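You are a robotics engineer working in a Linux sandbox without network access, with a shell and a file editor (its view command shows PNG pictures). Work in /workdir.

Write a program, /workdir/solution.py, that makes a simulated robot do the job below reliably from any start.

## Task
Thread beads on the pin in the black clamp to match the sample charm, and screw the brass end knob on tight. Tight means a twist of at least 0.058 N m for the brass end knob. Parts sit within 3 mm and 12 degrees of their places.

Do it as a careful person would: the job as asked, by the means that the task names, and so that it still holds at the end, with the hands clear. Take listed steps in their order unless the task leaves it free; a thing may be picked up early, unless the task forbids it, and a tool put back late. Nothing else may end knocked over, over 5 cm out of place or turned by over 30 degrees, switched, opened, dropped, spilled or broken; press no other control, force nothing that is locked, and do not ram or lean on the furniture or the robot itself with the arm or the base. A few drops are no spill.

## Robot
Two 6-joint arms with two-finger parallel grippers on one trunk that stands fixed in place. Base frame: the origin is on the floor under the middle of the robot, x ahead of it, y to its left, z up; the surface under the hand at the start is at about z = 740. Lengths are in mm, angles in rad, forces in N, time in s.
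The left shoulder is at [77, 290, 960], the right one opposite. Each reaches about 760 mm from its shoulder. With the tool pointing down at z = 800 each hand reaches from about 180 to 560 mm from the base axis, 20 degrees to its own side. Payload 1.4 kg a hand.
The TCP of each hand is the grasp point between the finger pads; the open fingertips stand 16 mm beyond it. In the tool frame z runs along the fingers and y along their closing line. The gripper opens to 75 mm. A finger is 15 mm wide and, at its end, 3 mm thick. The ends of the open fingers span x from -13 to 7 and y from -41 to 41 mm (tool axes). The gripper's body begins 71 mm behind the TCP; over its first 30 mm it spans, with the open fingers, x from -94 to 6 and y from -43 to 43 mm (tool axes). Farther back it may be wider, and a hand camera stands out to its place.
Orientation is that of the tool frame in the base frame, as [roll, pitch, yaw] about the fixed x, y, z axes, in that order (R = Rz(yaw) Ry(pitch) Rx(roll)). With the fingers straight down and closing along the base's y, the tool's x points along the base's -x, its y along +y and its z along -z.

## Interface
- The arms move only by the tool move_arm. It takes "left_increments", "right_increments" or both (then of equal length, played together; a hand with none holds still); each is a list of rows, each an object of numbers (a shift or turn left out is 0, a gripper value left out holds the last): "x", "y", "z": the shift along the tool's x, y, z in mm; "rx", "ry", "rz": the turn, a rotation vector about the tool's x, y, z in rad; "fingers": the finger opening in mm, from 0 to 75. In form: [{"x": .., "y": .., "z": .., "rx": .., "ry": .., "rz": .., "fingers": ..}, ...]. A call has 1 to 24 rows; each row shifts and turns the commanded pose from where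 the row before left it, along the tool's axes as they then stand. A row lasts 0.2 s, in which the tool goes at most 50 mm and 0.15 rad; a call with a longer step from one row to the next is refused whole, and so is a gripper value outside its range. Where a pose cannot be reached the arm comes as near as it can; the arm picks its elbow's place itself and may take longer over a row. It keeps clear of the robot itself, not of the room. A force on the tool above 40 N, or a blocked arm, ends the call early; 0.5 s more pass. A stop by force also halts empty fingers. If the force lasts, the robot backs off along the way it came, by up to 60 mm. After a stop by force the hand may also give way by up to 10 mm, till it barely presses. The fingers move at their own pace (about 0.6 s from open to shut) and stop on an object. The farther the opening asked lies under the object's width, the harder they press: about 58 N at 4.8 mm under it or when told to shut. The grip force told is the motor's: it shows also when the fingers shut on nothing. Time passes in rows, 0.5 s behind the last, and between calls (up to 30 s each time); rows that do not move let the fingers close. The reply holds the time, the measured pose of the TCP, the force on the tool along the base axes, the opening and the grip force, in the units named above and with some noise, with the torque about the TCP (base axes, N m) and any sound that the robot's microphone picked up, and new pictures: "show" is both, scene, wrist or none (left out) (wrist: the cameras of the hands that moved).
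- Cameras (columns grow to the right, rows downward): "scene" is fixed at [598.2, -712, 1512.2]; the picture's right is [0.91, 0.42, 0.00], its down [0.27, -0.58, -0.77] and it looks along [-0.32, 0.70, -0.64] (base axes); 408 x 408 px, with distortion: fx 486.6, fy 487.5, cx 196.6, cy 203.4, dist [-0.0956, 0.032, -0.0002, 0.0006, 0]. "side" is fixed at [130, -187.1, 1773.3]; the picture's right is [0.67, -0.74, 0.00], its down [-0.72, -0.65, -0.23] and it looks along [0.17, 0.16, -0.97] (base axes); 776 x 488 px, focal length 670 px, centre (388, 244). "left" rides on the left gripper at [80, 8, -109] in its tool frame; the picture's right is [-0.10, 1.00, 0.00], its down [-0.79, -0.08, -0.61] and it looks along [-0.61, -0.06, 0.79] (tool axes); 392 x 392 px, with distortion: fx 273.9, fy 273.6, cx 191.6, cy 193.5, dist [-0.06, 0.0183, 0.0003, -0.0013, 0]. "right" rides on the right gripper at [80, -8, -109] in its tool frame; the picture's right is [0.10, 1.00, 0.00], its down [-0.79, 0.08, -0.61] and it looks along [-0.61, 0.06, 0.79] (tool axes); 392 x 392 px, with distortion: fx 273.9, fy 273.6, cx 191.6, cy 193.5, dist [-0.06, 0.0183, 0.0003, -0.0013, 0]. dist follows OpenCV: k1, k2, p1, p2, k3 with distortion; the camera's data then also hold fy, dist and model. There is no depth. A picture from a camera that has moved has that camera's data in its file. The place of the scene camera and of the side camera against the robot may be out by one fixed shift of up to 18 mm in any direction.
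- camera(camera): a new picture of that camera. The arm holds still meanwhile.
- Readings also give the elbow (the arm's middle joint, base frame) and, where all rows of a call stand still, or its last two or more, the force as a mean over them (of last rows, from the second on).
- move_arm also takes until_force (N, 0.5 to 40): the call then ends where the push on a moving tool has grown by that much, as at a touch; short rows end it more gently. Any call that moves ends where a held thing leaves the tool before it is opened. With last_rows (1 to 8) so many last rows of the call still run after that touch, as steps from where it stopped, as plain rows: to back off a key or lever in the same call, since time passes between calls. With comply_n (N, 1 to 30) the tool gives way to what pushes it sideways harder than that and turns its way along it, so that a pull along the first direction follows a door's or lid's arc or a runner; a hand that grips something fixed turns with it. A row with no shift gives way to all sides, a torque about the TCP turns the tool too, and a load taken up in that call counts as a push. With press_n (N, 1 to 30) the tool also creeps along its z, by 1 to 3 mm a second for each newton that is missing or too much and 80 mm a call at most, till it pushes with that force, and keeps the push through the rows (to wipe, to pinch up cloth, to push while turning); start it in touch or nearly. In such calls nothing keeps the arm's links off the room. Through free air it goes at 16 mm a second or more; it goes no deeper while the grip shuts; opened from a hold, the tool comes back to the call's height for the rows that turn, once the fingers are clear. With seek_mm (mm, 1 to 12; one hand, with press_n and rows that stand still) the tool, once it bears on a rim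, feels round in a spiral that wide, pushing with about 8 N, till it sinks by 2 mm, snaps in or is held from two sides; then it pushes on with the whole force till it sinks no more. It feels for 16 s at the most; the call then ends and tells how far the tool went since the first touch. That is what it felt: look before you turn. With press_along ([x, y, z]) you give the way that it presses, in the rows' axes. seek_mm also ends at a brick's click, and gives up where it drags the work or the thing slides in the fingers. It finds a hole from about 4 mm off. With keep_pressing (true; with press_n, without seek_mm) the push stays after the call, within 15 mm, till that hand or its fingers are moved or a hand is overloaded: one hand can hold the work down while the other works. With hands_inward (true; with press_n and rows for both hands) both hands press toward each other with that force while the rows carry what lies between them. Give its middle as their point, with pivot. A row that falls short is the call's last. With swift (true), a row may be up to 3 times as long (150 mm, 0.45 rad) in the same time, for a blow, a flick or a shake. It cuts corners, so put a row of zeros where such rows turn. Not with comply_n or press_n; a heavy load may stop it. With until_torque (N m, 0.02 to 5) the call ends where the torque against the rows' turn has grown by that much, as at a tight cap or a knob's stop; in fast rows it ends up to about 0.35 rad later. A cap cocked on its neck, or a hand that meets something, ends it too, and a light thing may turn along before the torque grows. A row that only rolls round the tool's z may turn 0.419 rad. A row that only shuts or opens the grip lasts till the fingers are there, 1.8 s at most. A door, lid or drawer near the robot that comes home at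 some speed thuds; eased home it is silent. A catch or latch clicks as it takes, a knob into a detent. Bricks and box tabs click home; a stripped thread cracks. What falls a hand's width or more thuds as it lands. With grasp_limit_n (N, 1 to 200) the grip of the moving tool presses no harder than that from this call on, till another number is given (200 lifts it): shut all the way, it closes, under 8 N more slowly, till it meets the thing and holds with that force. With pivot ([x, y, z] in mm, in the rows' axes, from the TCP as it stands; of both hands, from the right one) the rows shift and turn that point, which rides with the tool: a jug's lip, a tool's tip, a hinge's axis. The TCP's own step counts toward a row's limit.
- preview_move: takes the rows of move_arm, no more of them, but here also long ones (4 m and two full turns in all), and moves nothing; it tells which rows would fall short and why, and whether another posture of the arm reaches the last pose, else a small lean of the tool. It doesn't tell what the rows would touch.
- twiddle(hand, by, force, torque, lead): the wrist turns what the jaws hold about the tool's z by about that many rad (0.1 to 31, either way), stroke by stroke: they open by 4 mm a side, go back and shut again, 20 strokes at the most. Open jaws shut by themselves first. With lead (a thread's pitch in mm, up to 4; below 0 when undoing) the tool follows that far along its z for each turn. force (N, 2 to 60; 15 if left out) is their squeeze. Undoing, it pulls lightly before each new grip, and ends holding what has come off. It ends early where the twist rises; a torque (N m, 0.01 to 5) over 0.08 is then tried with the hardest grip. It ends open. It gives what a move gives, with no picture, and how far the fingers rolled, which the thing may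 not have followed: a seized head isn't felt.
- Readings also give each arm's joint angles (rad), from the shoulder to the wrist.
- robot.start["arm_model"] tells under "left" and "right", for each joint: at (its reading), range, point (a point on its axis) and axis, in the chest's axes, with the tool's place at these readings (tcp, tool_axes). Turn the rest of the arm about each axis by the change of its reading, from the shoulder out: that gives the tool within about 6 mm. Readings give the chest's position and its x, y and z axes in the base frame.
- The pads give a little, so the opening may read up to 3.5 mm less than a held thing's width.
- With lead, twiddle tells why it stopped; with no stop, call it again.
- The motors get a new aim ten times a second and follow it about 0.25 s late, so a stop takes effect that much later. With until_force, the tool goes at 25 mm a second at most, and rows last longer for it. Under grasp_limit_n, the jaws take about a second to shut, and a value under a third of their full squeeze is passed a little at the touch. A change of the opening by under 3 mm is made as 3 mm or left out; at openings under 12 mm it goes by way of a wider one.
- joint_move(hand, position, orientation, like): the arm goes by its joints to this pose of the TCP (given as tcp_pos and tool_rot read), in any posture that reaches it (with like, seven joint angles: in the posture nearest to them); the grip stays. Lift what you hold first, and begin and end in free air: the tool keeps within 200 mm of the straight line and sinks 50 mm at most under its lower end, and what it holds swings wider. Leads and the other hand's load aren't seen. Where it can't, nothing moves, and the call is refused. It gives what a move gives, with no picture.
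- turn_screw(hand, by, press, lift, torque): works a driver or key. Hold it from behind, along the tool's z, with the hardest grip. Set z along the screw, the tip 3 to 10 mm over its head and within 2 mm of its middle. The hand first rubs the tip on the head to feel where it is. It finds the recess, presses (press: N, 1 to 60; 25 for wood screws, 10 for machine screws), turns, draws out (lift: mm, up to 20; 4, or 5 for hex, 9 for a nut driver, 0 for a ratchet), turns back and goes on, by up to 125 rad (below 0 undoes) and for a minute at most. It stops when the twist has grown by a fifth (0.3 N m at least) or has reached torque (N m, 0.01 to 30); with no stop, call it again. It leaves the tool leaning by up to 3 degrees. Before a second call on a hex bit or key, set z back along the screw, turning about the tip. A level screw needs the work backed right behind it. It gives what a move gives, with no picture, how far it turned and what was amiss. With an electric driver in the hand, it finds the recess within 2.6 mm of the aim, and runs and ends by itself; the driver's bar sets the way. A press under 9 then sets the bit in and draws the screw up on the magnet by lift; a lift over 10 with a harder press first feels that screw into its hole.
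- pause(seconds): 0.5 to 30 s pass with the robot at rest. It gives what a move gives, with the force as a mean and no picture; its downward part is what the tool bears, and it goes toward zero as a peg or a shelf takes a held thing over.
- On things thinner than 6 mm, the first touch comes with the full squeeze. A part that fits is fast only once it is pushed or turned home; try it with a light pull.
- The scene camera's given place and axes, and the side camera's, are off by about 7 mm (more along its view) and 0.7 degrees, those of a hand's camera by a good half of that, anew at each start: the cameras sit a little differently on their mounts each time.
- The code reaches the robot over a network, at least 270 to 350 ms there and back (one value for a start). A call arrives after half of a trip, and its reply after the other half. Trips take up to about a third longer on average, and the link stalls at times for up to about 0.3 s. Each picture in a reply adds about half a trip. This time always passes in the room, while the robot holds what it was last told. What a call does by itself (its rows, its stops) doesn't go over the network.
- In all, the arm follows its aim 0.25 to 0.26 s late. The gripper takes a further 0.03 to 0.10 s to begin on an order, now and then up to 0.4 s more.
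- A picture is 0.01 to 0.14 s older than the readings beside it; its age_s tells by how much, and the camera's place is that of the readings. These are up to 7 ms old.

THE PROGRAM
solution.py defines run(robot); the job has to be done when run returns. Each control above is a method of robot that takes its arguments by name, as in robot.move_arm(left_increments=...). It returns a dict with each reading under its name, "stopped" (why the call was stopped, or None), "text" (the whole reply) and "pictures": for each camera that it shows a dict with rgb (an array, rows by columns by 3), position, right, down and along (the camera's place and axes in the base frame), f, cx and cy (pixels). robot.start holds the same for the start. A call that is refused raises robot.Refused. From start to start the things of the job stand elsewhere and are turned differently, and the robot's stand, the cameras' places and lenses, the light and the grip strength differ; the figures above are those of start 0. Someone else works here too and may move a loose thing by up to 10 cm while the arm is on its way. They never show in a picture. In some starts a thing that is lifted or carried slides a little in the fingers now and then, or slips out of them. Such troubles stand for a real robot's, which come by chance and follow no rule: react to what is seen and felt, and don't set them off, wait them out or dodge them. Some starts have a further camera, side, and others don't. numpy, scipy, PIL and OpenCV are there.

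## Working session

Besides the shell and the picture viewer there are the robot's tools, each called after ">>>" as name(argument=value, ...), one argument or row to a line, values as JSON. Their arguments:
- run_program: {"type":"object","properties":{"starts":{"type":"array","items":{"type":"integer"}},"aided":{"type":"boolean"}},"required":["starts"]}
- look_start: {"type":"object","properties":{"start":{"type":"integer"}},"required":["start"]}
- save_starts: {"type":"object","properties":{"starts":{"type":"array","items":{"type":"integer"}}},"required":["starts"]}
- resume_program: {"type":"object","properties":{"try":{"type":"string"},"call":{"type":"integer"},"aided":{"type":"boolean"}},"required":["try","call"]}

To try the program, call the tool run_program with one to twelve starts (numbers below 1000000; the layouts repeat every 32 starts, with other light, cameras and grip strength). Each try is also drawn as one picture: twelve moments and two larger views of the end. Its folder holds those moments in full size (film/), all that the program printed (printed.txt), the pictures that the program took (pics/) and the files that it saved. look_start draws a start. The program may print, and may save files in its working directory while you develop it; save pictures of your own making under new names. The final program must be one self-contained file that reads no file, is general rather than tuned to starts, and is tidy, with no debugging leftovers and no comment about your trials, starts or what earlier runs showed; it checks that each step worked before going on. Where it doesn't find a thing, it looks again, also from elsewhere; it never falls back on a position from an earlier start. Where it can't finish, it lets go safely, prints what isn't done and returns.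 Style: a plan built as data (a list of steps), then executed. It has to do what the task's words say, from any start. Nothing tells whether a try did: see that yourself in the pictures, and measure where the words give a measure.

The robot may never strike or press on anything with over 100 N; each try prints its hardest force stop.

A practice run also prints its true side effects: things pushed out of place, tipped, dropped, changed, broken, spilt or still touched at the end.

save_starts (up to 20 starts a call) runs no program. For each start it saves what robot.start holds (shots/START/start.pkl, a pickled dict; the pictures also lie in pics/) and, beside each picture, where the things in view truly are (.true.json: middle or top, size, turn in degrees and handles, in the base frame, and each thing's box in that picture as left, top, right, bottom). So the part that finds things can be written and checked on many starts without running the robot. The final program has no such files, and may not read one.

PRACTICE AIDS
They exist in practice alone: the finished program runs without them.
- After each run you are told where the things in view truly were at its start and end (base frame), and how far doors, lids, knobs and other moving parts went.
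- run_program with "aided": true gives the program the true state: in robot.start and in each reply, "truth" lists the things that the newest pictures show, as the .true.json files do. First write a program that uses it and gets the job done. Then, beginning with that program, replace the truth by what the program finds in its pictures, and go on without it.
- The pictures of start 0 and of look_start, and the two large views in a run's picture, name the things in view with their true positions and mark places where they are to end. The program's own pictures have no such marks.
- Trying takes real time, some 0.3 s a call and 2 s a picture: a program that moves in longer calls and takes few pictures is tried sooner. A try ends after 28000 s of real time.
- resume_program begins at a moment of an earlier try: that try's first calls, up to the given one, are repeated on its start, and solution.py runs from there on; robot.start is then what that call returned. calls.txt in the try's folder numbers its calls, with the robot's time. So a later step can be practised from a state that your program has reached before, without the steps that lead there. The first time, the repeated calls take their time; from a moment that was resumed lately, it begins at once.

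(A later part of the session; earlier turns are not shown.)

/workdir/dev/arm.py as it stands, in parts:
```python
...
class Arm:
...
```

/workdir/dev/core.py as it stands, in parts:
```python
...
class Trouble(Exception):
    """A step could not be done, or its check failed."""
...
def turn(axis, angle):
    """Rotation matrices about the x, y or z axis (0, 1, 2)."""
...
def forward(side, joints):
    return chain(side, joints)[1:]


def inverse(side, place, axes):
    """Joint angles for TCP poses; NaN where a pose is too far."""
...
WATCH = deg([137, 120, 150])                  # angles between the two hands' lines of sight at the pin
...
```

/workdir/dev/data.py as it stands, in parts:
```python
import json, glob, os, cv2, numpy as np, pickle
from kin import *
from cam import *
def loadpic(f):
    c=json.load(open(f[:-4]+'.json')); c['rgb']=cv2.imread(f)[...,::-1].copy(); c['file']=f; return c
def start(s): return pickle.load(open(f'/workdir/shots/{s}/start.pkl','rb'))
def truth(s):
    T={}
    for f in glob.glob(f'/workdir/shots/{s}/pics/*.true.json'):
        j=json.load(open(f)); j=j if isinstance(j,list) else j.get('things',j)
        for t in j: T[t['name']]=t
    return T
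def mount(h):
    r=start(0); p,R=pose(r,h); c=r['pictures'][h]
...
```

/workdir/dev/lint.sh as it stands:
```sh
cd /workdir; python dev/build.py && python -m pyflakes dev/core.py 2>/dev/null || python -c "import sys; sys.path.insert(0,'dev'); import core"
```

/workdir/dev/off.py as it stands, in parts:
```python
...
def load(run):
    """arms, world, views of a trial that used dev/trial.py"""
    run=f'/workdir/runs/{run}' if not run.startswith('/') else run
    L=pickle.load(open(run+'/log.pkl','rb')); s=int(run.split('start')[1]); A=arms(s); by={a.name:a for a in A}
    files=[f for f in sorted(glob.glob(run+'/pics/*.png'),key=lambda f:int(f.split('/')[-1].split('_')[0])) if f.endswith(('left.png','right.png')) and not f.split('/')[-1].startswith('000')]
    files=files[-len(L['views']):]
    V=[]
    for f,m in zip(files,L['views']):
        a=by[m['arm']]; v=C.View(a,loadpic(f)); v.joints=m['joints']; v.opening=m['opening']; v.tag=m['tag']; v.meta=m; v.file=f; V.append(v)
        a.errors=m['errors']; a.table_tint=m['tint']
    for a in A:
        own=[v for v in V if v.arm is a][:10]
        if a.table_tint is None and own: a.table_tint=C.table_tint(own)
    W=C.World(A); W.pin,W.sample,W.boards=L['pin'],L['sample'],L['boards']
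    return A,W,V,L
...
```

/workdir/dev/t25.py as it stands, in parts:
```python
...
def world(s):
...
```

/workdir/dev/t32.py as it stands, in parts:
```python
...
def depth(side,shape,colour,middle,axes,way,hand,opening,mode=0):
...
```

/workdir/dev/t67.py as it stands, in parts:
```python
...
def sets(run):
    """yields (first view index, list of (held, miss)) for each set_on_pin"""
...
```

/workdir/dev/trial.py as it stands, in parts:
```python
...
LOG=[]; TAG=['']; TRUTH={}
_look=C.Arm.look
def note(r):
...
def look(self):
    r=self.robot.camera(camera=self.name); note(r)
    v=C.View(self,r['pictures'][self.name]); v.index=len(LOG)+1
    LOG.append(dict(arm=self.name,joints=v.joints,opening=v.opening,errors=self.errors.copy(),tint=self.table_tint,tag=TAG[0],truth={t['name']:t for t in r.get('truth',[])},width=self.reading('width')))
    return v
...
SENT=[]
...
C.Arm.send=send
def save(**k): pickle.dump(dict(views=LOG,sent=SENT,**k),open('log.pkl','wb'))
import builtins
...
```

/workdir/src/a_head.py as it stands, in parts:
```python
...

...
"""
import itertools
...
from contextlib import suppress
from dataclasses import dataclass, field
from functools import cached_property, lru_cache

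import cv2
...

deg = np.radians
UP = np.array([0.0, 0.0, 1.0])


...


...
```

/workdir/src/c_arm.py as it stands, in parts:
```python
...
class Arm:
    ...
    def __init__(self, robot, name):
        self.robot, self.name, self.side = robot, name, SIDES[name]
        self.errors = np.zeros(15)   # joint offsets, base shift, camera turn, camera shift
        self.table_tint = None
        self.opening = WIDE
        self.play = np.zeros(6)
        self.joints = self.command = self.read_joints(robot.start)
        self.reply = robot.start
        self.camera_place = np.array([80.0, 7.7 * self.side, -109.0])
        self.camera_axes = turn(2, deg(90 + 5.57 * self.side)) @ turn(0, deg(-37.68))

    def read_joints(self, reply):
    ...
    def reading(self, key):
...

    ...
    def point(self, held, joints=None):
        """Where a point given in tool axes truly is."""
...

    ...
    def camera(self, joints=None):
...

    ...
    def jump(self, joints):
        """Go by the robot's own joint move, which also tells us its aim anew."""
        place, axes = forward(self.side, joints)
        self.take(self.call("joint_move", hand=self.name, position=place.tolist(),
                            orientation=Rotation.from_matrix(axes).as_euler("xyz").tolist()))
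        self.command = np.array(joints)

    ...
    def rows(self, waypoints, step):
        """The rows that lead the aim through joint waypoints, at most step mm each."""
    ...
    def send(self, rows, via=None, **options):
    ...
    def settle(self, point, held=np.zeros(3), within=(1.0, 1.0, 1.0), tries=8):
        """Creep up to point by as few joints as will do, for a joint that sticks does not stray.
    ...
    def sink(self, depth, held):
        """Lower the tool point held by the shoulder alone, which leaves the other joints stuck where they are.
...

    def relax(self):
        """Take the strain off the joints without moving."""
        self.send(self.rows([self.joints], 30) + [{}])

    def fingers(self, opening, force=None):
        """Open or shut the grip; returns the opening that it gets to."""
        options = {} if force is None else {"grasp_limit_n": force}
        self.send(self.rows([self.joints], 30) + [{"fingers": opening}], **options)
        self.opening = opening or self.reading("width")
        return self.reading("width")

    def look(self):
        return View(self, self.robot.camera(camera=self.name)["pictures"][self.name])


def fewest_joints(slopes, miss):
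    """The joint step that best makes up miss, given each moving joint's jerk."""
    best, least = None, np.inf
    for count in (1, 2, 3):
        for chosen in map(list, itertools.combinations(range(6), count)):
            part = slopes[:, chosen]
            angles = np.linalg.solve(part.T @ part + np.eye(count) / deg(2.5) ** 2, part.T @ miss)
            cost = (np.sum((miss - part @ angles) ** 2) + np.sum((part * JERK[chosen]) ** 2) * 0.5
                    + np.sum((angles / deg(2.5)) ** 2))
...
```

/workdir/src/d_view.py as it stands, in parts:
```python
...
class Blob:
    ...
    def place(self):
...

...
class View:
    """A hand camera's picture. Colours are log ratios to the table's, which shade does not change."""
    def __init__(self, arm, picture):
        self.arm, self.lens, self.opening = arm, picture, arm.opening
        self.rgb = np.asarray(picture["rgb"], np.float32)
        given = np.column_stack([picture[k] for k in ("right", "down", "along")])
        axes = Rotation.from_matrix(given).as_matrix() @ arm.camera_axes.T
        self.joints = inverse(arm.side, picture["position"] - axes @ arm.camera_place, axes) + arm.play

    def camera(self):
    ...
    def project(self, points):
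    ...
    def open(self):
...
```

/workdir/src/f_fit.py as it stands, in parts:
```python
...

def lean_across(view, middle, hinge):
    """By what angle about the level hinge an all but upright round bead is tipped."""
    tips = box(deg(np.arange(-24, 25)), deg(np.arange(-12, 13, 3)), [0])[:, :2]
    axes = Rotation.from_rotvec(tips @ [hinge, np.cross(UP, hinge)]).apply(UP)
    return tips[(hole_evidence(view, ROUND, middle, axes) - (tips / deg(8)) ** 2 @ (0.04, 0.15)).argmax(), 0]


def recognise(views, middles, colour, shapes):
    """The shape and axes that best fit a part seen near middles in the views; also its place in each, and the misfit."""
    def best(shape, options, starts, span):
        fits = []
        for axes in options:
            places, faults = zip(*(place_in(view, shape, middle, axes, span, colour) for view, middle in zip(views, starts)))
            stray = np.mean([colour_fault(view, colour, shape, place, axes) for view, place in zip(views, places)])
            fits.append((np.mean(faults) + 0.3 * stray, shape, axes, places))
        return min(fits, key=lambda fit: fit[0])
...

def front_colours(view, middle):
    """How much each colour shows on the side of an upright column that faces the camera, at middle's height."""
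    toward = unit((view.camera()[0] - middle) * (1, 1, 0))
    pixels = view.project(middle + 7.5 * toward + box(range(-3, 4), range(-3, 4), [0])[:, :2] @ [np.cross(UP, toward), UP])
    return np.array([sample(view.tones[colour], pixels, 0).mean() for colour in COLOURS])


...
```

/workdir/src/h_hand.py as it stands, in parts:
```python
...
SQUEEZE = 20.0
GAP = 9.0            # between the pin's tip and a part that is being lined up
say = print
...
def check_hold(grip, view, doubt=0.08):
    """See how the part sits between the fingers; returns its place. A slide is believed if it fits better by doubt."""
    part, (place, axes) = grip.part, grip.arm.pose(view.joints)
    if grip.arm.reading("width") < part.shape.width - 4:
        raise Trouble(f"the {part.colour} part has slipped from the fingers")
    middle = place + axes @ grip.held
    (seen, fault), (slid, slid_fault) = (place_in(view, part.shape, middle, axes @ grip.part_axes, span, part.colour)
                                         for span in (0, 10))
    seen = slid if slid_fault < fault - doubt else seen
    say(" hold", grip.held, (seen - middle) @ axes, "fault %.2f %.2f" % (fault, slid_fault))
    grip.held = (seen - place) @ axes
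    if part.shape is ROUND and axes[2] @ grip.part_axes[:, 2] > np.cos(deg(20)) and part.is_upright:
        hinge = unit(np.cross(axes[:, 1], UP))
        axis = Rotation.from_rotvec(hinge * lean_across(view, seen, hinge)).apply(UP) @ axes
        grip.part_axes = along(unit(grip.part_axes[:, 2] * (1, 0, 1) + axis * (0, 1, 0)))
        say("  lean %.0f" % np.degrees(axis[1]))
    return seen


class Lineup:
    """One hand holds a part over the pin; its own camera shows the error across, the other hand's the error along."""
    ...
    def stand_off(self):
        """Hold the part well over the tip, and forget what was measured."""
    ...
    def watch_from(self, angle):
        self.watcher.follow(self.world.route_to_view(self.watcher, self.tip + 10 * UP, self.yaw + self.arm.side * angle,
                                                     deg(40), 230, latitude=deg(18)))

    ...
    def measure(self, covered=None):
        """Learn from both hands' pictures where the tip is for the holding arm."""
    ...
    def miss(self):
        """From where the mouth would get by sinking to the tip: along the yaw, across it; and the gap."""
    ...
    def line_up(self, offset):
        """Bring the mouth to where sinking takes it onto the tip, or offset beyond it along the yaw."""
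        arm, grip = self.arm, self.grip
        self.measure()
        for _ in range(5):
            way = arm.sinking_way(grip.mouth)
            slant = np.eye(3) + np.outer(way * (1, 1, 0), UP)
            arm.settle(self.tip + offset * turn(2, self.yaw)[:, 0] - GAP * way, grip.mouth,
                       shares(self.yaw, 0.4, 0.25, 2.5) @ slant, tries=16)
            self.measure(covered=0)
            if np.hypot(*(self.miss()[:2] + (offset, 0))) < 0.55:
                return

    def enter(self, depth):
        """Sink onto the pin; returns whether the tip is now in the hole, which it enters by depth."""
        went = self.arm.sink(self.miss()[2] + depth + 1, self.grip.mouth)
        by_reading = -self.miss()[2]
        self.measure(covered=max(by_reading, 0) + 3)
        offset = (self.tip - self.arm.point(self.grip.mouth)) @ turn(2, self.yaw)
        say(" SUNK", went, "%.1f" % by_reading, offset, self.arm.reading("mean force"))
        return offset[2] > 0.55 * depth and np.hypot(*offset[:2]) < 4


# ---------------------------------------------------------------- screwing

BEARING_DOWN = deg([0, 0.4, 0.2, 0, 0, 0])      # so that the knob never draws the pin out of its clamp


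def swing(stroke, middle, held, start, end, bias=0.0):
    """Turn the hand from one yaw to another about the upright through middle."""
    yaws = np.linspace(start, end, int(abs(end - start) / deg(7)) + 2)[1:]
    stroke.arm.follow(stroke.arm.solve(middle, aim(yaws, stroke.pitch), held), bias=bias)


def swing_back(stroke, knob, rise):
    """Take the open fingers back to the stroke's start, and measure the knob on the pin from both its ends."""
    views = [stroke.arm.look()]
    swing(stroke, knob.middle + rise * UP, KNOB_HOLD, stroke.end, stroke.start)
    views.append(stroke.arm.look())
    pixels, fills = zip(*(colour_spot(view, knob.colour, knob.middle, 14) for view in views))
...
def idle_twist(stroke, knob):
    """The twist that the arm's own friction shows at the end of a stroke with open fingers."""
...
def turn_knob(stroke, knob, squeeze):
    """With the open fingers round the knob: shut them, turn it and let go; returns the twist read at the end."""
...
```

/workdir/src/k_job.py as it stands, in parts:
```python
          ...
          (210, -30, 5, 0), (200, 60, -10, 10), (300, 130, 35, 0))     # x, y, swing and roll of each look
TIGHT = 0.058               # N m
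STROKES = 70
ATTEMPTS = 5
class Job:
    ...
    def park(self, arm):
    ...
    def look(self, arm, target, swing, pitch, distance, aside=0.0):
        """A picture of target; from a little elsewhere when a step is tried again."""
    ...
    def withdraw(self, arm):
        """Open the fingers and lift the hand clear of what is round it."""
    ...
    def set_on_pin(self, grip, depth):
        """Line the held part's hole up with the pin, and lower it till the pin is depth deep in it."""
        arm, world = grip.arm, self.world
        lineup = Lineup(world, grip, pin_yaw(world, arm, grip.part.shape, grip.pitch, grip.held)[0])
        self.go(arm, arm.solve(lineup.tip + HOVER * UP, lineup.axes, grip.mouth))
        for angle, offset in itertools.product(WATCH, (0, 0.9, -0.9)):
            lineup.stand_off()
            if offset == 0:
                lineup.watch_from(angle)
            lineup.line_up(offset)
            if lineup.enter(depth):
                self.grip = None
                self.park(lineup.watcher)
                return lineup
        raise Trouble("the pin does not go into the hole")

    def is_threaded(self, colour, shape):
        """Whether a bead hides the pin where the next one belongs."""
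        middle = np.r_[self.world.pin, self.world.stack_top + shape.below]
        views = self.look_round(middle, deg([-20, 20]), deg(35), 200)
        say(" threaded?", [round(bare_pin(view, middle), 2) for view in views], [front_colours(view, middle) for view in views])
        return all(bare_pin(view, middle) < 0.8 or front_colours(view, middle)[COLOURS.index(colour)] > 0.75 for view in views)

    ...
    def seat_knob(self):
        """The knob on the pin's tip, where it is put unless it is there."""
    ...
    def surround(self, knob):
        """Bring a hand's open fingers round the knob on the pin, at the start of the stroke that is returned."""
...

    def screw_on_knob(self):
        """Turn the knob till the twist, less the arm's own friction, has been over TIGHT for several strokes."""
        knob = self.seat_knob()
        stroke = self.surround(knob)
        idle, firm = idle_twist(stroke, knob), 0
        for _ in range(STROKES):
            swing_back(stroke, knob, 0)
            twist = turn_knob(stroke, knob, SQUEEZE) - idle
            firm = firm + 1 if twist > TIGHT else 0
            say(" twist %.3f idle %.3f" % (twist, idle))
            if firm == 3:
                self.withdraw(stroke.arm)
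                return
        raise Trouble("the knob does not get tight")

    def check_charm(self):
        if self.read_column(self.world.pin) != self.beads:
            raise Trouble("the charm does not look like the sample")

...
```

```bash
cd /workdir; for s in 0 1 3 5 11 12 13 25; do grep undone runs/020_start$s/printed.txt; wc -l < runs/020_start$s/calls.txt; grep -c camera runs/020_start$s/calls.txt; done; ls runs/020_start1; grep '^==' runs/020_start1/say.txt | cut -c1-90; cat dev/t67.py
```

```text
undone ['screw the end knob on tight', 'compare the charm with the sample', 'take the hands clear'] t=1941 cpu=118
1146
303
undone [] t=2597 cpu=90
1669
396
undone [] t=1905 cpu=58
1277
293
undone [] t=2368 cpu=88
1586
388
undone [] t=2219 cpu=85
1393
324
undone [] t=1942 cpu=61
1147
270
undone [] t=2788 cpu=80
1766
434
undone [] t=1898 cpu=87
1108
285
calls.txt
film
film.png
log.pkl
pics
printed.txt
say.txt
solution.py
== get_ready  t=0 pic=0
== survey  t=2 pic=0
== read_sample  t=88 pic=26
== thread red round t=108 pic=30
== inspect red t=108 pic=30
== pick red round right [20. 32.] open 35 cost 0.3 t=126 pic=33 [ 575.67 -127.09  749.66] 
== set_on_pin   t=181 pic=40
== thread cream cube t=245 pic=50
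== inspect cream t=245 pic=50
== pick cream cube left [283.  20.] open 30 cost 1.2 t=262 pic=53 [273.47 210.23 748.9 ] (
== set_on_pin   t=297 pic=59
== thread teal barrel t=348 pic=69
== inspect teal t=348 pic=69
== inspect teal t=361 pic=72
== pick teal barrel left [-80.  24.] open 29 cost 1.6 t=378 pic=75 [388.22  10.25 759.63] 
== set_on_pin   t=451 pic=82
== thread gold round t=514 pic=94
== inspect gold t=514 pic=94
== pick gold round right [70. 48.] open 35 cost 2.8 t=541 pic=101 [593.37  97.74 747.75] (
== set_on_pin   t=588 pic=107
== recover  t=1052 pic=197
== put_down  t=1061 pic=197
== thread gold round t=1097 pic=198
== inspect gold t=1105 pic=200
== pick gold round right [53.64 -8.  ] open 35 cost 0.1 t=1135 pic=207 [ 400.2  -204.25  7
== put_down  t=1231 pic=216
== inspect gold t=1256 pic=217
== pick gold round right [60. 32.] open 35 cost 0.3 t=1267 pic=220 [330.01 152.26 750.54] 
== set_on_pin   t=1358 pic=228
== thread blue cube t=1440 pic=240
== inspect blue t=1440 pic=240
== pick blue cube right [124.  32.] open 30 cost 1.7 t=1453 pic=243 [301.72  72.08 749.65]
== set_on_pin   t=1482 pic=249
== thread cream round t=1586 pic=265
== inspect cream t=1586 pic=265
== pick cream round right [30. 32.] open 35 cost 0.7 t=1601 pic=268 [504.79   5.28 746.97]
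== set_on_pin   t=1650 pic=274
== seat_knob  t=1717 pic=284
== inspect gold t=1717 pic=284
== pick gold knob right [70. 32.] open 31 cost 1.5 t=1746 pic=291 [389.52  90.79 746.77] (
== set_on_pin   t=1862 pic=300
== surround gold t=2047 pic=322
== check_charm  t=2580 pic=364
== clear_hands  t=2591 pic=368
== surround gold t=2605 pic=370
== clear_hands  t=2959 pic=396
from off import *
import sys,re
def nums(s): return np.array([float(x) for x in re.findall(r'-?\d+\.?\d*',s)])
def sets(run):
    """yields (first view index, list of (held, miss)) for each set_on_pin"""
    txt=open(f'/workdir/runs/{run}/say.txt').read()
    for m in re.finditer(r'== set_on_pin.*?pic=(\d+)\n(.*?)(?=\n== |\Z)',txt,re.S):
        rows=[]
        for l in m.group(2).split('\n'):
            if l.startswith(' hold'): h=nums(l)[:3]
            if l.startswith(' measure'): rows.append((h,nums(l.split('miss')[1]),nums(l)[:3]))
        yield int(m.group(1)),rows
if __name__=='__main__':
  for run in sys.argv[1:]:
    A,W,V,L=load(run)
    for first,rows in sets(run):
        E=[]; name=None
        for k,(h,miss,f) in enumerate(rows):
            own,side=V[first+2*k],V[first+2*k+1]; T={**side.meta['truth'],**own.meta['truth']}
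            place,axes=own.arm.pose(own.joints); mid=place+axes@h
            c=[t for n,t in T.items() if (n.endswith('bead') or 'knob' in n) and np.linalg.norm(t['centre']-mid)<14 and t['centre'][2]>905]
            if not c or not 5<miss[2]<22: continue
            t=c[0]; name=t['name']; pin=np.array(L['truth']['charm pin']['centre']) if L['truth']['charm pin']['tilt']==0 else np.array(V[30].meta['truth'].get('charm pin',{'centre':[365,20,0]})['centre'])
            own.arm.joints=own.joints; own.arm.play=np.zeros(6); way=own.arm.sinking_way(h)
            yaw=np.arctan2(-axes[0,1],axes[1,1]); R=C.turn(2,yaw)
            true=(pin-(np.array(t['centre'])+miss[2]*way))@R
            E.append(np.r_[true[:2]-miss[:2],t['centre'][2]-t['size'][2]/2-900-miss[2],t['tilt'],miss[2]])
            d=np.r_[W.pin,908]-side.camera()[0]; ang=np.degrees(C.wrap(np.arctan2(d[1],d[0])-yaw))
        if E:
            E=np.array(E); print(run[4:],'%-18s'%name,own.arm.name[0],'pitch %2.0f yaw %4.0f ang %4.0f far %3.0f n %2d'%(np.degrees(np.arccos(-axes[2,2])),np.degrees(yaw),ang,np.linalg.norm(d),len(E)),'err',E[:,:3].mean(0).round(1),'sd',E[:,:2].std(0).round(1),'tilt %.0f'%E[:,3].mean())
```

```bash
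cd /workdir; sed -n 150,284p src/e_world.py
```

```text
        return np.linalg.norm(np.cross(columns - camera, unit(place - camera)), axis=1).min() > 17

    def find_parts(self, views):
        """Gather the blobs that several views agree on, and note those that are not known yet."""
        blobs = [blob for view in views for blob in view.blobs if self.is_loose(blob)]
        places = np.array([blob.place() for blob in blobs]).reshape(-1, 3)
        colours = np.array([blob.colour for blob in blobs])
        apart = np.linalg.norm(places[:, None, :2] - places[:, :2], axis=-1)
        alike, left = (apart < 10) & (colours[:, None] == colours), np.ones(len(blobs), bool)
        while (alike & left)[left].sum(1).max(initial=0) >= 2:
            first = ((alike & left).sum(1) * left).argmax()
            group = np.flatnonzero(alike[first] & left)
            new = Part(colours[first], np.median(places[group], axis=0), np.median([blobs[i].size() for i in group]),
                       np.median([blobs[i].yellowness for i in group]))
            if not any(part.colour == new.colour and np.linalg.norm(part.middle - new.middle) < 14 for part in self.parts):
                self.parts.append(new)
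            left &= ~(apart[first] < np.where(colours == colours[first], 24, 14))

    def obstacles(self, arm, without):
        """Balls (x, y, z, radius) that cover the things, with the room that each needs."""
        groups = [(box([BEAM_FRONT - 12], np.arange(-400, 401, 20), [BEAM_TOP - 12]), 20)]
        if self.pin is not None:
            groups += [(np.r_[self.pin, TABLE] + places, radius) for places, radius in CLAMP]
            groups += [(upright(self.sample, np.linspace(TABLE + 20, SAMPLE_TOP - 9, 12)), 16),
                       (upright(self.sample + 22 * turn(2, deg(np.arange(0, 360, 45)))[:, :2, 0], [TABLE + 10]), 20)]
            if "pin" not in without:
                groups += [(upright(self.pin, np.arange(self.stack_top - 8, COLLAR - 8, -12)), 15),
                           (upright(self.pin, np.arange(PIN_TIP - 1, self.stack_top, -8)), 7)]
        groups += [(part.middle, 12) for part in self.parts if part not in without]
        groups += [(upright(middle + PEGS @ axes, [BOARD + 3]), 6) for middle, axes in self.boards]
        other = self.other(arm)
        place, axes = other.pose()
        links = chain(other.side, other.joints)[0]
        groups += [(np.linspace(*links[2:4], 5), 74), (links[5], 55),
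                   (place + hand_points(round(other.opening)) @ axes.T - 10 * UP, 22)]
        return np.vstack([np.pad(np.reshape(points, (-1, 3)), ((0, 0), (0, 1)), constant_values=radius)
                          for points, radius in groups])

    def clearance(self, arm, joints, opening=None, without=(), graze=False):
        """The room to spare round the arm at each row of joint readings; below zero it is too near something.

        With graze, fingertips that just clear the ground count as clear.
        """
        opening = round(arm.opening if opening is None else opening)
        balls = self.obstacles(arm, without)
        links, tcp, axes = chain(arm.side, joints + sag(joints) + arm.errors[:6])
        tcp = tcp + arm.errors[6:9]
        local = (balls[:, :3] - tcp[:, None]) @ axes
        room = [((local @ faces[:, :3].T + faces[:, 3]).max(-1) - balls[:, 3]).min(-1) for faces in hand_faces(opening)]
        for point, radius in [*((point, 50) for point in np.linspace(*links[2:4], 5)[1:]), (links[5], 40)]:
            apart = np.linalg.norm(balls[:, :3] - (point + arm.errors[6:9])[:, None], axis=-1)
            room.append((apart - balls[:, 3]).min(-1) - radius)
        corners = np.vstack(hand_pieces(opening))
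        points = tcp[:, None] + corners @ axes.swapaxes(1, 2)
        ground = np.maximum((points[..., 0] < BEAM_FRONT + 5) * (BEAM_TOP + 5), self.floor(points, 4))
        over = points[..., 2] - ground - np.where(corners[:, 2] > 0, 0, 4)
        room.append(np.where(graze & (corners[:, 2] > 0) & (over > 0.5), np.inf, over).min(-1))
        return np.min(room, axis=0)

    def route(self, arm, goal, without=()):
        """Joint waypoints from where the arm is to goal that keep clear of everything."""
        pair = np.array([arm.joints, goal])
        ends, slack = arm.pose(pair)[0], np.minimum(self.clearance(arm, pair, without=without), 7) - 2
        random = np.random.default_rng(0)

        def is_clear(start, end, growth):
            """Whether the joints can go straight; the room asked grows with the distance from the route's ends."""
            far = np.linalg.norm(np.diff(forward(arm.side, np.linspace(start, end, 5))[0], axis=0), axis=1).sum()
            path = np.linspace(start, end, int(far / 10 + np.abs(end - start).max() / 0.08) + 2)
            away = np.linalg.norm(arm.pose(path)[0][:, None] - ends, axis=-1)
            needed = np.minimum((slack + growth * away).min(1), LEEWAY)
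            return all((self.clearance(arm, path[some], without=without) >= needed[some]).all()
                       for some in (slice(0, None, 5), slice(None)))

        def exits(joints, growth, count):
            place, axes = arm.pose(joints)
            ways = np.array([UP, UP, -axes[:, 2], -axes[:, 2] * (1, 1, 0)])[np.arange(count) % 4]
            shifts = unit(random.normal(size=(count, 3)) * random.uniform(0.05, 0.9, (count, 1)) + ways)
            tips = np.outer(random.normal(0.1, 0.2, count), np.cross(place - shoulder(arm.side), UP) / 450)
            vias = arm.solve(place + shifts * random.uniform(20, 230, (count, 1)), Rotation.from_rotvec(tips).as_matrix() @ axes)
            vias = vias[joint_room(vias) > 0.05]
            vias = vias[self.clearance(arm, vias, without=without) > LEEWAY] if len(vias) else vias
            return [joints] + [via for via in vias if is_clear(joints, via, growth)]

        if is_clear(*pair, 0.2):
            return pair[1:]
        for growth, count in ((0.2, 70), (0.07, 250)):
            paths = [np.array([pair[0], out, back, pair[1]])
                     for out, back in itertools.product(*(exits(joints, growth, count) for joints in pair))]
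            paths.sort(key=lambda path: np.linalg.norm(np.diff(path, axis=0) * (4, 4, 3, 2, 2, 1), axis=1).sum())
            for path in paths[:60] + paths[60::max(1, len(paths) // 150)]:
                if is_clear(path[1], path[2], growth):
                    return np.array([b for a, b in itertools.pairwise(path) if np.any(a != b)])
        raise Trouble(f"the {arm.name} arm has no clear way")

    def in_sight(self, arm, joints, target):
        """For rows of joint readings: whether nothing stands between the camera and target."""
        balls = self.obstacles(arm, ())
        balls = balls[np.linalg.norm(balls[:, :3] - target, axis=1) > balls[:, 3] + 14] + (0, 0, 0, 4)
        line = target + np.linspace(0.06, 1, 20)[:, None, None] * (arm.camera(joints)[0] - target)
        return (np.linalg.norm(line[..., None, :] - balls[:, :3], axis=-1) > balls[:, 3]).all((0, 2))

    def viewpoints(self, arm, target, yaw, pitch, distance, aside=0.0, latitude=deg(75)):
        """Yields joint readings for a look at target and how far they are from the wish, the nearest first.

        aside rolls the hand out of the level; latitude is how far the yaw may differ.
        """
        changes = box(np.linspace(-latitude, latitude, 13), deg(np.arange(-30, 61, 6)), np.arange(0, 260, 20))
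        cost = np.linalg.norm(changes / (latitude / 3, deg(15), 50), axis=1)
        yaws, pitches, distances = (changes + (yaw, pitch, distance)).T
        axes = aim(yaws, pitches) @ turn(0, aside)
        held = arm.mount()[0] * (1, 0, 1) + np.outer(distances, SIGHT_LINE)
        options = arm.solve(target - np.einsum("nij,nj->ni", axes, held), axes)
        if self.sample is not None and target[2] > COLLAR and np.linalg.norm(target[:2] - self.sample) > 30:
            behind = (self.sample - target[:2]) @ turn(2, yaws)[:, :2, :2]
            cost = cost + 2 * ((behind[:, 0] > 0) & (np.abs(behind[:, 1]) < 40))
        order = np.argsort(cost)
        order = order[joint_room(options[order]) > deg(3)]
        for first in range(0, len(order), 100):
            some = order[first:first + 100]
            good = (self.clearance(arm, options[some]) > LEEWAY - 2) & self.in_sight(arm, options[some], target)
            if good.any():
                yield options[some[good][0]], cost[some[good][0]]

    def route_to_view(self, arm, *wish, **options):
        """Joint waypoints to the best of the viewpoints that the arm can get to."""
        for joints, _ in itertools.islice(self.viewpoints(arm, *wish, **options), 5):
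            with suppress(Trouble):
                return self.route(arm, joints)
        raise Trouble(f"the {arm.name} hand finds no place to look from")


def heading(arm, point):
    """The yaw of the line from the arm's shoulder to point."""
    return np.arctan2(point[1] - shoulder(arm.side)[1], point[0] - shoulder(arm.side)[0])
```

```bash
cd /workdir; cp -r src /tmp/src_020; python - <<'E'
import re
def sub(f,a,b):
    s=open(f).read(); assert s.count(a)==1,(f,a,s.count(a)); open(f,'w').write(s.replace(a,b))
f='src/c_arm.py'
sub(f,'''        self.camera_place = np.array([80.0, 7.7 * self.side, -109.0])
        self.camera_axes = turn(2, deg(90 + 5.57 * self.side)) @ turn(0, deg(-37.68))
''','''        (place, axes), picture = forward(self.side, self.joints), robot.start["pictures"][name]
        self.camera_place, self.camera_axes = (picture["position"] - place) @ axes, axes.T @ picture_axes(picture)
''')
sub(f,'''    def look(self):
        return View(self, self.robot.camera(camera=self.name)["pictures"][self.name])

''','''    def look(self):
        """A picture from the hand's camera, whose place also tells the joint readings anew."""
        picture = self.robot.camera(camera=self.name)["pictures"][self.name]
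        axes = picture_axes(picture) @ self.camera_axes.T
        self.joints = inverse(self.side, picture["position"] - axes @ self.camera_place, axes)
        return View(self, picture)


def picture_axes(picture):
    return Rotation.from_matrix(np.column_stack([picture[key] for key in ("right", "down", "along")])).as_matrix()

''')
sub(f,'''    def relax(self):
        """Take the strain off the joints without moving."""
        self.send(self.rows([self.joints], 30) + [{}])

    def fingers(self, opening, force=None):
        """Open or shut the grip; returns the opening that it gets to."""
        options = {} if force is None else {"grasp_limit_n": force}
''','''    def fingers(self, opening, force=None):
        """Take the strain off the joints, then open or shut the grip; returns the opening that it gets to."""
        with suppress(Trouble):
            self.jump(self.joints)
        options = {} if force is None else {"grasp_limit_n": force}
''')
sub(f,'''"""Go by the robot's own joint move, which also tells us its aim anew."""''','''"""Go by the robot's own joint move. That also fixes its aim, from which our reckoning drifts over many rows."""''')
f='src/d_view.py'
sub(f,'''        given = np.column_stack([picture[k] for k in ("right", "down", "along")])
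        axes = Rotation.from_matrix(given).as_matrix() @ arm.camera_axes.T
        self.joints = inverse(arm.side, picture["position"] - axes @ arm.camera_place, axes) + arm.play
''','''        self.joints = arm.joints + arm.play
''')
f='src/f_fit.py'
s=open(f).read()
a=s.index('def lean_across'); b=s.index('def recognise'); s=s[:a]+s[b:]
s=s.replace('''def front_colours(view, middle):''','''def rise_between(before, after, point):
    """By how much the thing at point has risen between two pictures taken from one place."""
    pixel, upward = before.project(point), before.project(point + UP) - before.project(point)
    scale = before.lens["f"] / np.linalg.norm(point - before.camera()[0])
    patch, field = (cv2.getRectSubPix(view.rgb, (2 * int(span * scale) + 1,) * 2, tuple(pixel))
                    for view, span in ((before, 11), (after, 23)))
    misfit = cv2.matchTemplate(field, patch, cv2.TM_SQDIFF_NORMED)
    shift = np.array(cv2.minMaxLoc(misfit)[2]) - len(misfit) // 2
    return shift @ upward / (upward @ upward)


def front_colours(view, middle):''')
open(f,'w').write(s)
f='src/h_hand.py'
s=open(f).read()
a=s.index('    if part.shape is ROUND and axes[2]'); b=s.index('    return seen\n\n\nclass Lineup'); s=s[:a]+s[b:]
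open(f,'w').write(s)
sub(f,'deg(40), 230, latitude','deg(40), 170, latitude')
sub(f,'''        """Bring the mouth to where sinking takes it onto the tip, or offset beyond it along the yaw."""''','''        """Bring the mouth to where sinking takes it onto the tip, but for an offset along and across the yaw."""''')
sub(f,'self.tip + offset * turn(2, self.yaw)[:, 0] - GAP * way','self.tip + turn(2, self.yaw)[:, :2] @ offset - GAP * way')
sub(f,'(self.miss()[:2] + (offset, 0))','(self.miss()[:2] + offset)')
s=open(f).read()
a=s.index('    def enter(self'); b=s.index('# ---------------------------------------------------------------- screwing')
s=s[:a]+'''    def enter(self, depth):
        """Sink onto the pin; returns whether the tip is now in the hole, which it enters by depth."""
        with suppress(Trouble):
            went = self.arm.sink(self.miss()[2] + depth + 1, self.grip.mouth)
            by_reading = -self.miss()[2]
            self.measure(covered=max(by_reading, 0) + 3)
            offset = (self.tip - self.arm.point(self.grip.mouth)) @ turn(2, self.yaw)
            say(" SUNK", went, "%.1f" % by_reading, offset, self.arm.reading("mean force"))
            if 0.65 * depth < offset[2] < depth + 4 and np.hypot(*offset[:2]) < 4:
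                return True
        return self.grip.part.shape is KNOB and self.draws_pin()

    def draws_pin(self):
        """Whether the beads follow a small lift, as they do once the knob's thread has caught; if so, lower them again."""
        arm, mouth = self.arm, self.grip.mouth
        before, start = self.watcher.look(), arm.point(mouth)
        arm.settle(start + 6 * UP, mouth, (2, 2, 1))
        rise = rise_between(before, self.watcher.look(), self.watched_tip + (self.world.stack_top - 25 - PIN_TIP) * UP)
        say(" LIFT %.1f rise %.1f" % (arm.point(mouth)[2] - start[2], rise))
        if rise > 2:
            arm.settle(start + 2 * UP, mouth, (1.5, 1.5, 1))
            arm.sink(4, mouth)
        return rise > 2


'''+s[b:]
open(f,'w').write(s)
f='src/k_job.py'
s=open(f).read()
a=s.index('        for angle, offset in itertools.product(WATCH'); b=s.index('    def is_threaded')
s=s[:a]+'''        for angle, offsets in zip(WATCH, NUDGES):
            lineup.stand_off()
            try:
                lineup.watch_from(angle)
            except Trouble:
                continue
            for offset in offsets:
                lineup.line_up(np.array(offset) * (1 if grip.part.shape is KNOB else 1.8))
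                if lineup.enter(depth):
                    self.grip = None
                    return lineup
                lineup.stand_off()
        raise Trouble("the pin does not go into the hole")

'''+s[b:]
open(f,'w').write(s)
E
grep -n "relax" src/*.py; grep -n "lineup\|watcher" src/k_job.py
```

```text
148:        lineup = Lineup(world, grip, pin_yaw(world, arm, grip.part.shape, grip.pitch, grip.held)[0])
149:        self.go(arm, arm.solve(lineup.tip + HOVER * UP, lineup.axes, grip.mouth))
151:            lineup.stand_off()
153:                lineup.watch_from(angle)
157:                lineup.line_up(np.array(offset) * (1 if grip.part.shape is KNOB else 1.8))
158:                if lineup.enter(depth):
160:                    return lineup
161:                lineup.stand_off()
223:            lineup = self.set_on_pin(grip, 10)
225:            grip.arm.line(lineup.tip - depth * UP, lineup.axes, grip.mouth, step=8)
```

```bash
cd /workdir; python - <<'E'
def sub(f,a,b):
    s=open(f).read(); assert s.count(a)==1,(f,a,s.count(a)); open(f,'w').write(s.replace(a,b))
f='src/k_job.py'
sub(f,'''        for angle, offsets in zip(WATCH, NUDGES):
            lineup.stand_off()
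            try:''','''        lineup.stand_off()
        for angle, offsets in zip(WATCH, NUDGES):
            try:''')
sub(f,'''                    self.grip = None
                    return lineup
''','''                    self.grip = None
                    self.park(lineup.watcher)
                    return lineup
''')
sub(f,'''TIGHT = 0.058               # N m
''','''NUDGES = (((0, 0), (-1, 0), (1, 0), (0, 0)),             # off the measured tip, for each angle of WATCH
          ((0, 0), (0, -1), (0, 1), (-2, 0), (2, 0)),
          ((0, 0), (-1, 0), (1, 0)))
TIGHT = 0.058               # N m
TWIST_DOUBT = 0.02          # of the twist as it is read
''')
s=open(f).read()
a=s.index('    def screw_on_knob'); b=s.index('    def check_charm')
s=s[:a]+'''    def screw_on_knob(self):
        """Run the knob down in long, light strokes; once it resists, go on in short, firm ones till three read as tight."""
        knob = self.seat_knob()
        long = self.surround(knob)
        short = replace(long, start=min(long.start, long.end + deg(40)))
        idle, twist, firm = idle_twist(long, knob), 0.0, 0
        for _ in range(STROKES):
            stroke, squeeze = (short, 2 * SQUEEZE) if twist > 0.6 * TIGHT else (long, SQUEEZE)
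            swing_back(stroke, knob, 0)
            twist = turn_knob(stroke, knob, squeeze) - idle
            firm = firm + 1 if stroke is short and twist > TIGHT + TWIST_DOUBT else 0
            say(" twist %.3f idle %.3f" % (twist, idle))
            if firm == 3:
                self.withdraw(stroke.arm)
                return
        raise Trouble("the knob does not get tight")

'''+s[b:]
open(f,'w').write(s)
sub('src/a_head.py','import dataclass, field','import dataclass, field, replace')
f='src/h_hand.py'
sub(f,'''        say(" LIFT %.1f rise %.1f" % (arm.point(mouth)[2] - start[2], rise))
        if rise > 2:
            arm.settle(start + 2 * UP, mouth, (1.5, 1.5, 1))
            arm.sink(4, mouth)
        return rise > 2
''','''        say(" LIFT %.1f rise %.1f" % (arm.point(mouth)[2] - start[2], rise))
        if arm.point(mouth)[2] - start[2] - rise > 2.5:
            return False
        arm.settle(start + 2 * UP, mouth, (1.5, 1.5, 1))
        arm.sink(4, mouth)
        return True
''')
f='dev/trial.py'
s=open(f).read()
a=s.index('def look(self):'); b=s.index('    LOG.append')
s=s[:a]+'''class _Tap:
    def __init__(s,robot): s.robot=robot
    def camera(s,**k):
        s.r=s.robot.camera(**k); return s.r
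def look(self):
    robot=self.robot; self.robot=tap=_Tap(robot); old=self.joints
    try: v=_look(self)
    finally: self.robot=robot
    r=tap.r; note(r); v.index=len(LOG)+1
    SHIFT.append(C.forward(self.side,self.joints)[0]-C.forward(self.side,old)[0])
'''+s[b:]
s=s.replace("LOG=[];","LOG=[]; SHIFT=[]; JUMPS=[];")
s=s.replace("def save(**k): pickle.dump(dict(views=LOG,sent=SENT,**k)","""_jump=C.Arm.jump
def jump(self,joints):
    before=self.joints.copy(); t=self.reply['t']
    try: _jump(self,joints)
    except C.Trouble as e: say('JUMP refused',e); raise
    JUMPS.append(dict(arm=self.name,before=before,after=self.joints.copy(),dt=self.reply['t']-t,tag=TAG[0]))
C.Arm.jump=jump
def save(**k): pickle.dump(dict(views=LOG,sent=SENT,shift=SHIFT,jumps=JUMPS,**k)""")
open(f,'w').write(s)
E
sh dev/lint.sh; cat dev/dry.py | head -80; grep -n "SUNK\|== " runs/020_start0/say.txt | tail -22 | cut -c1-150
```

```text
"""all planning of the job on a true layout, with ideal arms and no pictures"""
from t25 import *
from core import *
import sys, traceback
C.say=lambda *a: None
OUT=[]; DIST=[0]
def follow(self,path,*a,**k):
    path=np.vstack([self.joints,path]); assert joint_room(path).min()>-0.01, 'limit'
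    self.joints=path[-1].copy(); DIST[0]+=1
def fingers(self,o,force=None):
    self.opening=o or HELD[0]; self.reply=dict(self.reply); self.reply[self.name+'_width']=self.opening; return self.opening
class V:
    def __init__(s,a): s.arm=a
HELD=[20]
Arm.follow=follow; Arm.fingers=fingers; Arm.look=lambda s:V(s); Arm.jump=lambda s,j:None; Arm.halt=lambda s:None
def settle(s,point,held=np.zeros(3),*a,**k): s.line(point,s.pose()[1],held); return True
Arm.settle=settle
def identify_(world,part,views): part.shape,part.axes=part.true
def grasp_(grip):
    a,p=grip.arm,grip.part; a.line(p.middle,grip.axes,grip.held); grip.part_axes; HELD[0]=p.shape.width-.8; a.fingers(0)
    OUT.append('%s%.0f(%.1f)'%(a.name[0],np.degrees(grip.pitch),grip.cost)); LAST[0]=grip
def touch_(arm,middle,held):
    arm.line(middle,arm.pose()[1],held); g=LAST[0]; ax=arm.pose()[1]@g.part_axes; ax=ax*(1,-1,-1) if ax[2,2]<0 and g.part.shape is not KNOB else ax; t=np.degrees(np.arccos(min(ax[2,2],1)))
    if t<20: ax=turn(2,np.arctan2(ax[1,0],ax[0,0]))
    elif g.part.shape is BARREL: ax=along(unit(ax[:,2]*(1,1,0)))
    g.part.true=(g.part.shape,ax); OUT.append('>%s@%.0f,%.0f t%.0f'%(np.degrees(np.arcsin(-arm.pose()[1][2,0])).round().astype(int),*middle[:2],t))
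LAST=[0]
C.identify=identify_; C.grasp=grasp_; C.touch_down=touch_; C.check_hold=lambda *a,**k:None; C.sight=lambda *a:None
def line_up(s,o):
    r=s.tip-s.watcher.camera()[0]; s.arm.line(s.tip+GAP*UP,s.axes,s.grip.mouth)
    az=s.arm.side*np.degrees(wrap(np.arctan2(r[1],r[0])-s.yaw)); el=np.degrees(np.arcsin(-unit(r)[2])); d=np.linalg.norm(r)
    if not 115<az<155 or el>42 or d>300: OUT.append('[az%.0f el%.0f d%.0f]'%(az,el,d))
Lineup.line_up=line_up; Lineup.enter=lambda s,d:s.arm.line(s.tip-d*UP,s.axes,s.grip.mouth) or True
C.bare_pin=lambda *a:0; C.front_colours=lambda *a:np.ones(5); World.find_parts=lambda s,v:None
C.read_charm=lambda *a:[('red',ROUND),('cream',CUBE),('teal',BARREL),('gold',ROUND),('blue',CUBE),('cream',ROUND)]
def kop(s): s.look_round(np.r_[s.world.pin,902],deg([-30,30]),deg(30),200); return Part('gold',np.r_[s.world.pin,903],shape=KNOB,axes=np.eye(3))
Job.knob_on_pin=kop
C.swing_back=lambda st,k,rise:swing(st,k.middle+rise*UP,KNOB_HOLD,st.end,st.start)
C.turn_knob=lambda st,k,*a:swing(st,k.middle,KNOB_HOLD,st.start,st.end)
def screw(s):
    k=s.seat_knob(); st=s.surround(k); C.turn_knob(st,k); s.withdraw(st.arm)
Job.screw_on_knob=screw
for s in map(int,sys.argv[1:]):
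    W,P=world(s)
    if W is None or any(n not in P for n in NEED): print(s,'unknown',W and [n for n in NEED if n not in P]); continue
    J=Job(Fake(s)); J.arms=W.arms; J.world=W; rng=np.random.default_rng(s); OUT.clear(); t=time.process_time()
    for n,p in P.items():
        p.colour={'brass':'gold','yellow':'gold'}.get(p.colour,p.colour); p.yellowness=0.5 if 'knob' in n else 0.8
        ax=p.axes if p.tilt<10 else turn(2,rng.uniform(0,6.28))@turn(1,deg(p.tilt)); p.true=(p.shape,ax); p.shape=p.axes=None
    sp=box(np.arange(270,571,30),np.arange(-270,271,30),[TABLE]); rings=sp[:,None]+36*turn(2,deg(np.arange(0,360,30)))[:,:,0]
    W.bare_spots=sp[(W.floor(rings,5)==TABLE).all(1),:2]
    try:
        J.read_sample(); plan=assembly(J)
        for st in plan:
            u=execute(J,[st]); OUT.append('|')
            if u: OUT.append('FAIL'); break
    except Exception: traceback.print_exc()
    print(s,W.pin.astype(int),' '.join(OUT),'%.0fs'%(time.process_time()-t),flush=True)
285:== set_on_pin   t=1194 pic=192
306: SUNK True 10.9 [ 0.74  0.9  11.57] [-2.44, -2.39, 0.29]
308:== seat_knob  t=1261 pic=202
309:== inspect gold t=1261 pic=202
312:== pick gold knob right [100.  20.] open 25 cost 4.5 t=1298 pic=209 [432.16  24.47 747.22] ('brass end knob', [435.0, 24.0, 748.0], -98.0, 0)
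322:== set_on_pin   t=1349 pic=215
339: SUNK False -0.8 [ 0.82  1.66 -0.45] [-4.36, -4.0, 3.44]
356: SUNK False -1.4 [ 0.01  1.37 -1.16] [-4.09, -3.99, 3.58]
375: SUNK False 2.9 [4.23 1.54 3.64] [-3.06, -3.1, 2.57]
402: SUNK True 7.8 [-22.64  13.51   7.76] [-3.39, -2.75, -0.65]
413: SUNK True 4.3 [ 0.16 -0.83  4.27] [-1.77, -1.35, 0.56]
417:== recover  t=1702 pic=263
418:== seat_knob  t=1711 pic=263
421:== recover  t=1732 pic=268
422:== seat_knob  t=1741 pic=268
425:== recover  t=1761 pic=273
426:== seat_knob  t=1770 pic=273
429:== recover  t=1788 pic=278
430:== seat_knob  t=1797 pic=278
432:== inspect gold t=1851 pic=291
435:== pick gold knob right [98.54 48.  ] open 31 cost 3.8 t=1883 pic=298 [376.39 -69.77 748.35] ('red round bead', [390.0, -39.0, 750.0], -23.0, 90)
445:== recover  t=1926 pic=303
```

```bash
cd /workdir/dev; sed -i 's/Arm.look=lambda s:V(s)/Arm.look=lambda s:V(s)/' dry.py; timeout 500 python dry.py 0 8 9 17 18 23 24 26; python - <<'E'
from off import *
from t67 import sets
for run in ['020_start0','020_start1','020_start3','020_start12']:
    A,W,V,L=load(run)
    first,rows=[x for x in sets(run)][-1]
    out=[]
    for k in range(min(len(rows)-1,14)):
        b,a=V[first+2*k+1],V[first+2*k+3]
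        out.append(round(C.rise_between(b,a,np.r_[W.pin,892.5-25]),1))
    print(run,out)
E
```

```text
0 [365  20] l16(7.0) | r20(1.0) | r20(0.0) | l32(1.9) | l44(1.9) | r-16(0.9) >-16@360,-270 t0 r20(0.2) | r20(3.2) | | | 43s
8 [465 -30] r20(0.4) | r36(2.5) | r24(0.1) | l36(0.6) | l28(0.9) | r28(0.4) | r20(0.7) | | | 27s
9 [415 -30] r12(3.6) | l16(3.5) | l20(1.5) | l20(0.3) | r40(3.8) | r20(0.3) | r28(0.7) | | | 35s
Trouble at the step 'thread the cream round bead': neither hand can take the cream part where it lies.
17 [565 -30] r40(1.2) | r40(1.1) | r40(0.0) | r40(0.3) | l44(1.3) | | r40(0.8) | | | 25s
18 [515 -80] l44(0.5) | l44(1.2) | l44(2.3) | r44(3.4) >44@300,150 t0 r28(0.3) | r24(0.9) | r28(0.3) | r48(4.0) >-28@270,-90 t86 r48(3.2) >-24@300,-120 t33 r8(0.5) >-24@360,-240 t1 r24(0.6) | | | 88s
23 [465 120] l48(4.1) >28@270,90 t38 l-4(1.1) >-28@270,90 t14 l20(0.4) | l20(1.0) | l20(0.0) | l20(0.3) | l40(1.0) | l16(0.1) | l20(0.6) | | | 58s
24 [365  20] l16(0.3) | l12(1.5) | l16(0.1) | l16(0.1) | l-4(3.5) | l-4(3.7) | r16(0.5) | | | 40s
26 [465  70] l20(0.5) | l28(1.2) | l24(0.0) | l36(0.4) | l20(0.8) | l20(0.2) | r40(0.9) >-28@270,-90 t25 r8(0.2) >-16@390,-270 t1 r32(0.7) | | | 53s
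020_start0 [np.float64(1.2), np.float64(0.0), np.float64(0.1), np.float64(0.0), np.float64(0.1), np.float64(0.0), np.float64(0.1), np.float64(0.0), np.float64(0.1), np.float64(-1.0), np.float64(0.0), np.float64(-1.1), np.float64(-12.1), np.float64(-5.9)]
020_start1 [np.float64(1.2), np.float64(1.2), np.float64(1.1), np.float64(1.1), np.float64(0.2), np.float64(0.8), np.float64(0.1), np.float64(0.0), np.float64(-1.0)]
020_start3 [np.float64(2.2), np.float64(0.0), np.float64(1.1), np.float64(2.1), np.float64(1.1), np.float64(0.1)]
020_start12 [np.float64(4.5), np.float64(1.1), np.float64(1.1), np.float64(0.2), np.float64(1.0), np.float64(0.0), np.float64(0.0), np.float64(1.1), np.float64(0.0), np.float64(0.0), np.float64(0.2), np.float64(0.9), np.float64(0.0), np.float64(0.0)]
```

```bash
cd /workdir; python - <<'E'
def sub(f,a,b):
    s=open(f).read(); assert s.count(a)==1,(f,a,s.count(a)); open(f,'w').write(s.replace(a,b))
sub('src/f_fit.py','''    pixel, upward = before.project(point), before.project(point + UP) - before.project(point)
''','''    upward = before.project(point + UP) - before.project(point)
''')
sub('src/f_fit.py','tuple(pixel))\n                    for view, span','tuple(view.project(point)))\n                    for view, span')
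E
sh dev/lint.sh; cd dev; cat t25.py | head -40; python - <<'E'
from off import *
from t67 import sets
for run in ['020_start0','020_start1','020_start3','020_start12']:
    A,W,V,L=load(run)
    first,rows=[x for x in sets(run)][-1]
    out=[]
    for k in range(min(len(rows)-1,14)):
        b,a=V[first+2*k+1],V[first+2*k+3]
        out.append(round(float(C.rise_between(b,a,np.r_[W.pin,892.5-25])),1))
    print(run,out)
from t25 import world
W,P=world(17)
print(W.pin,W.sample,[(b[0]) for b in W.boards])
for n,p in P.items(): print(n,p.middle,p.tilt)
E
```

```text
# planner feasibility on the true layouts
from off import *
SH=dict(round=C.ROUND,barrel=C.BARREL,knob=C.KNOB,cube=C.CUBE)
NEED=['red round bead','cream cube bead','teal barrel bead','yellow round bead','blue cube bead','cream round bead','brass end knob']
def world(s):
    T=truth(s); A=arms(s); W=C.World(A)
    for a in A: a.joints=C.PARKED*(a.side,1,1,1,1,1)
    for r in glob.glob(f'/workdir/runs/013_start{s}/log.pkl')[:1]: T={**pickle.load(open(r,'rb'))['truth'],**T}
    if 'charm pin' not in T: return None,None
    W.pin=np.array(T['charm pin']['centre'][:2]); W.sample=np.array(T['sample charm']['centre'][:2]) if 'sample charm' in T else W.pin+[140,50]
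    P={}
    for n,t in T.items():
        if 'bead board' in n: W.boards.append((np.array(t['centre'][:2]),C.turn(2,C.deg(t['yaw']))[:2,:2].T))
        if n.endswith('bead') or 'knob' in n:
            w=n.split(); P[n]=C.Part(w[0],np.array(t['centre']),shape=SH['knob' if 'knob' in w else w[1]],axes=C.turn(2,C.deg(t['yaw']))); P[n].tilt=t['tilt']; W.parts.append(P[n])
    return W,P
if __name__=='__main__':
  for s in range(32):
    W,P=world(s); out=[]; t=time.process_time()
    if W is None: continue
    for n in NEED:
        if n not in P: out.append('   ?    '); continue
        g=C.grip_for_pin(W,P[n]); W.parts.remove(P[n])
        out.append('%s%3.0f %3.1f'%(g.arm.name[0],np.degrees(g.pitch),g.cost) if g else 'NONE %s'%P[n].middle[:2].astype(int))
    print(s,W.pin.astype(int),' | '.join(out),'%.1fs'%(time.process_time()-t))
020_start0 [0.0, 0.0, -1.0, 0.0, 0.0, 0.0, 0.0, 0.0, 0.0, -1.0, 0.0, -1.1, -11.6, 1.4]
020_start1 [0.0, 0.0, 0.0, 0.0, -0.8, 0.8, 0.1, 0.0, -1.0]
020_start3 [0.0, 0.0, 0.0, 1.0, 0.0, 0.0]
020_start12 [0.0, 0.0, 0.0, 0.2, -0.2, 0.0, 0.0, 0.0, 0.0, 0.0, 0.2, -0.2, 0.0, 0.0]
[565. -30.] [705.  20.] [array([ 535., -195.])]
red round bead [662. -75. 749.] 0
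cream cube bead [421. -29. 748.] 0
teal barrel bead [ 527. -277.  751.] 0
yellow round bead [455.  21. 749.] 0
blue cube bead [509. 223. 748.] 0
cream round bead [624. -24. 749.] 0
brass end knob [ 395. -237.  748.] 0
blue barrel bead [ 535. -171.  759.] 0
red cube bead [487. 111. 756.] 0
```

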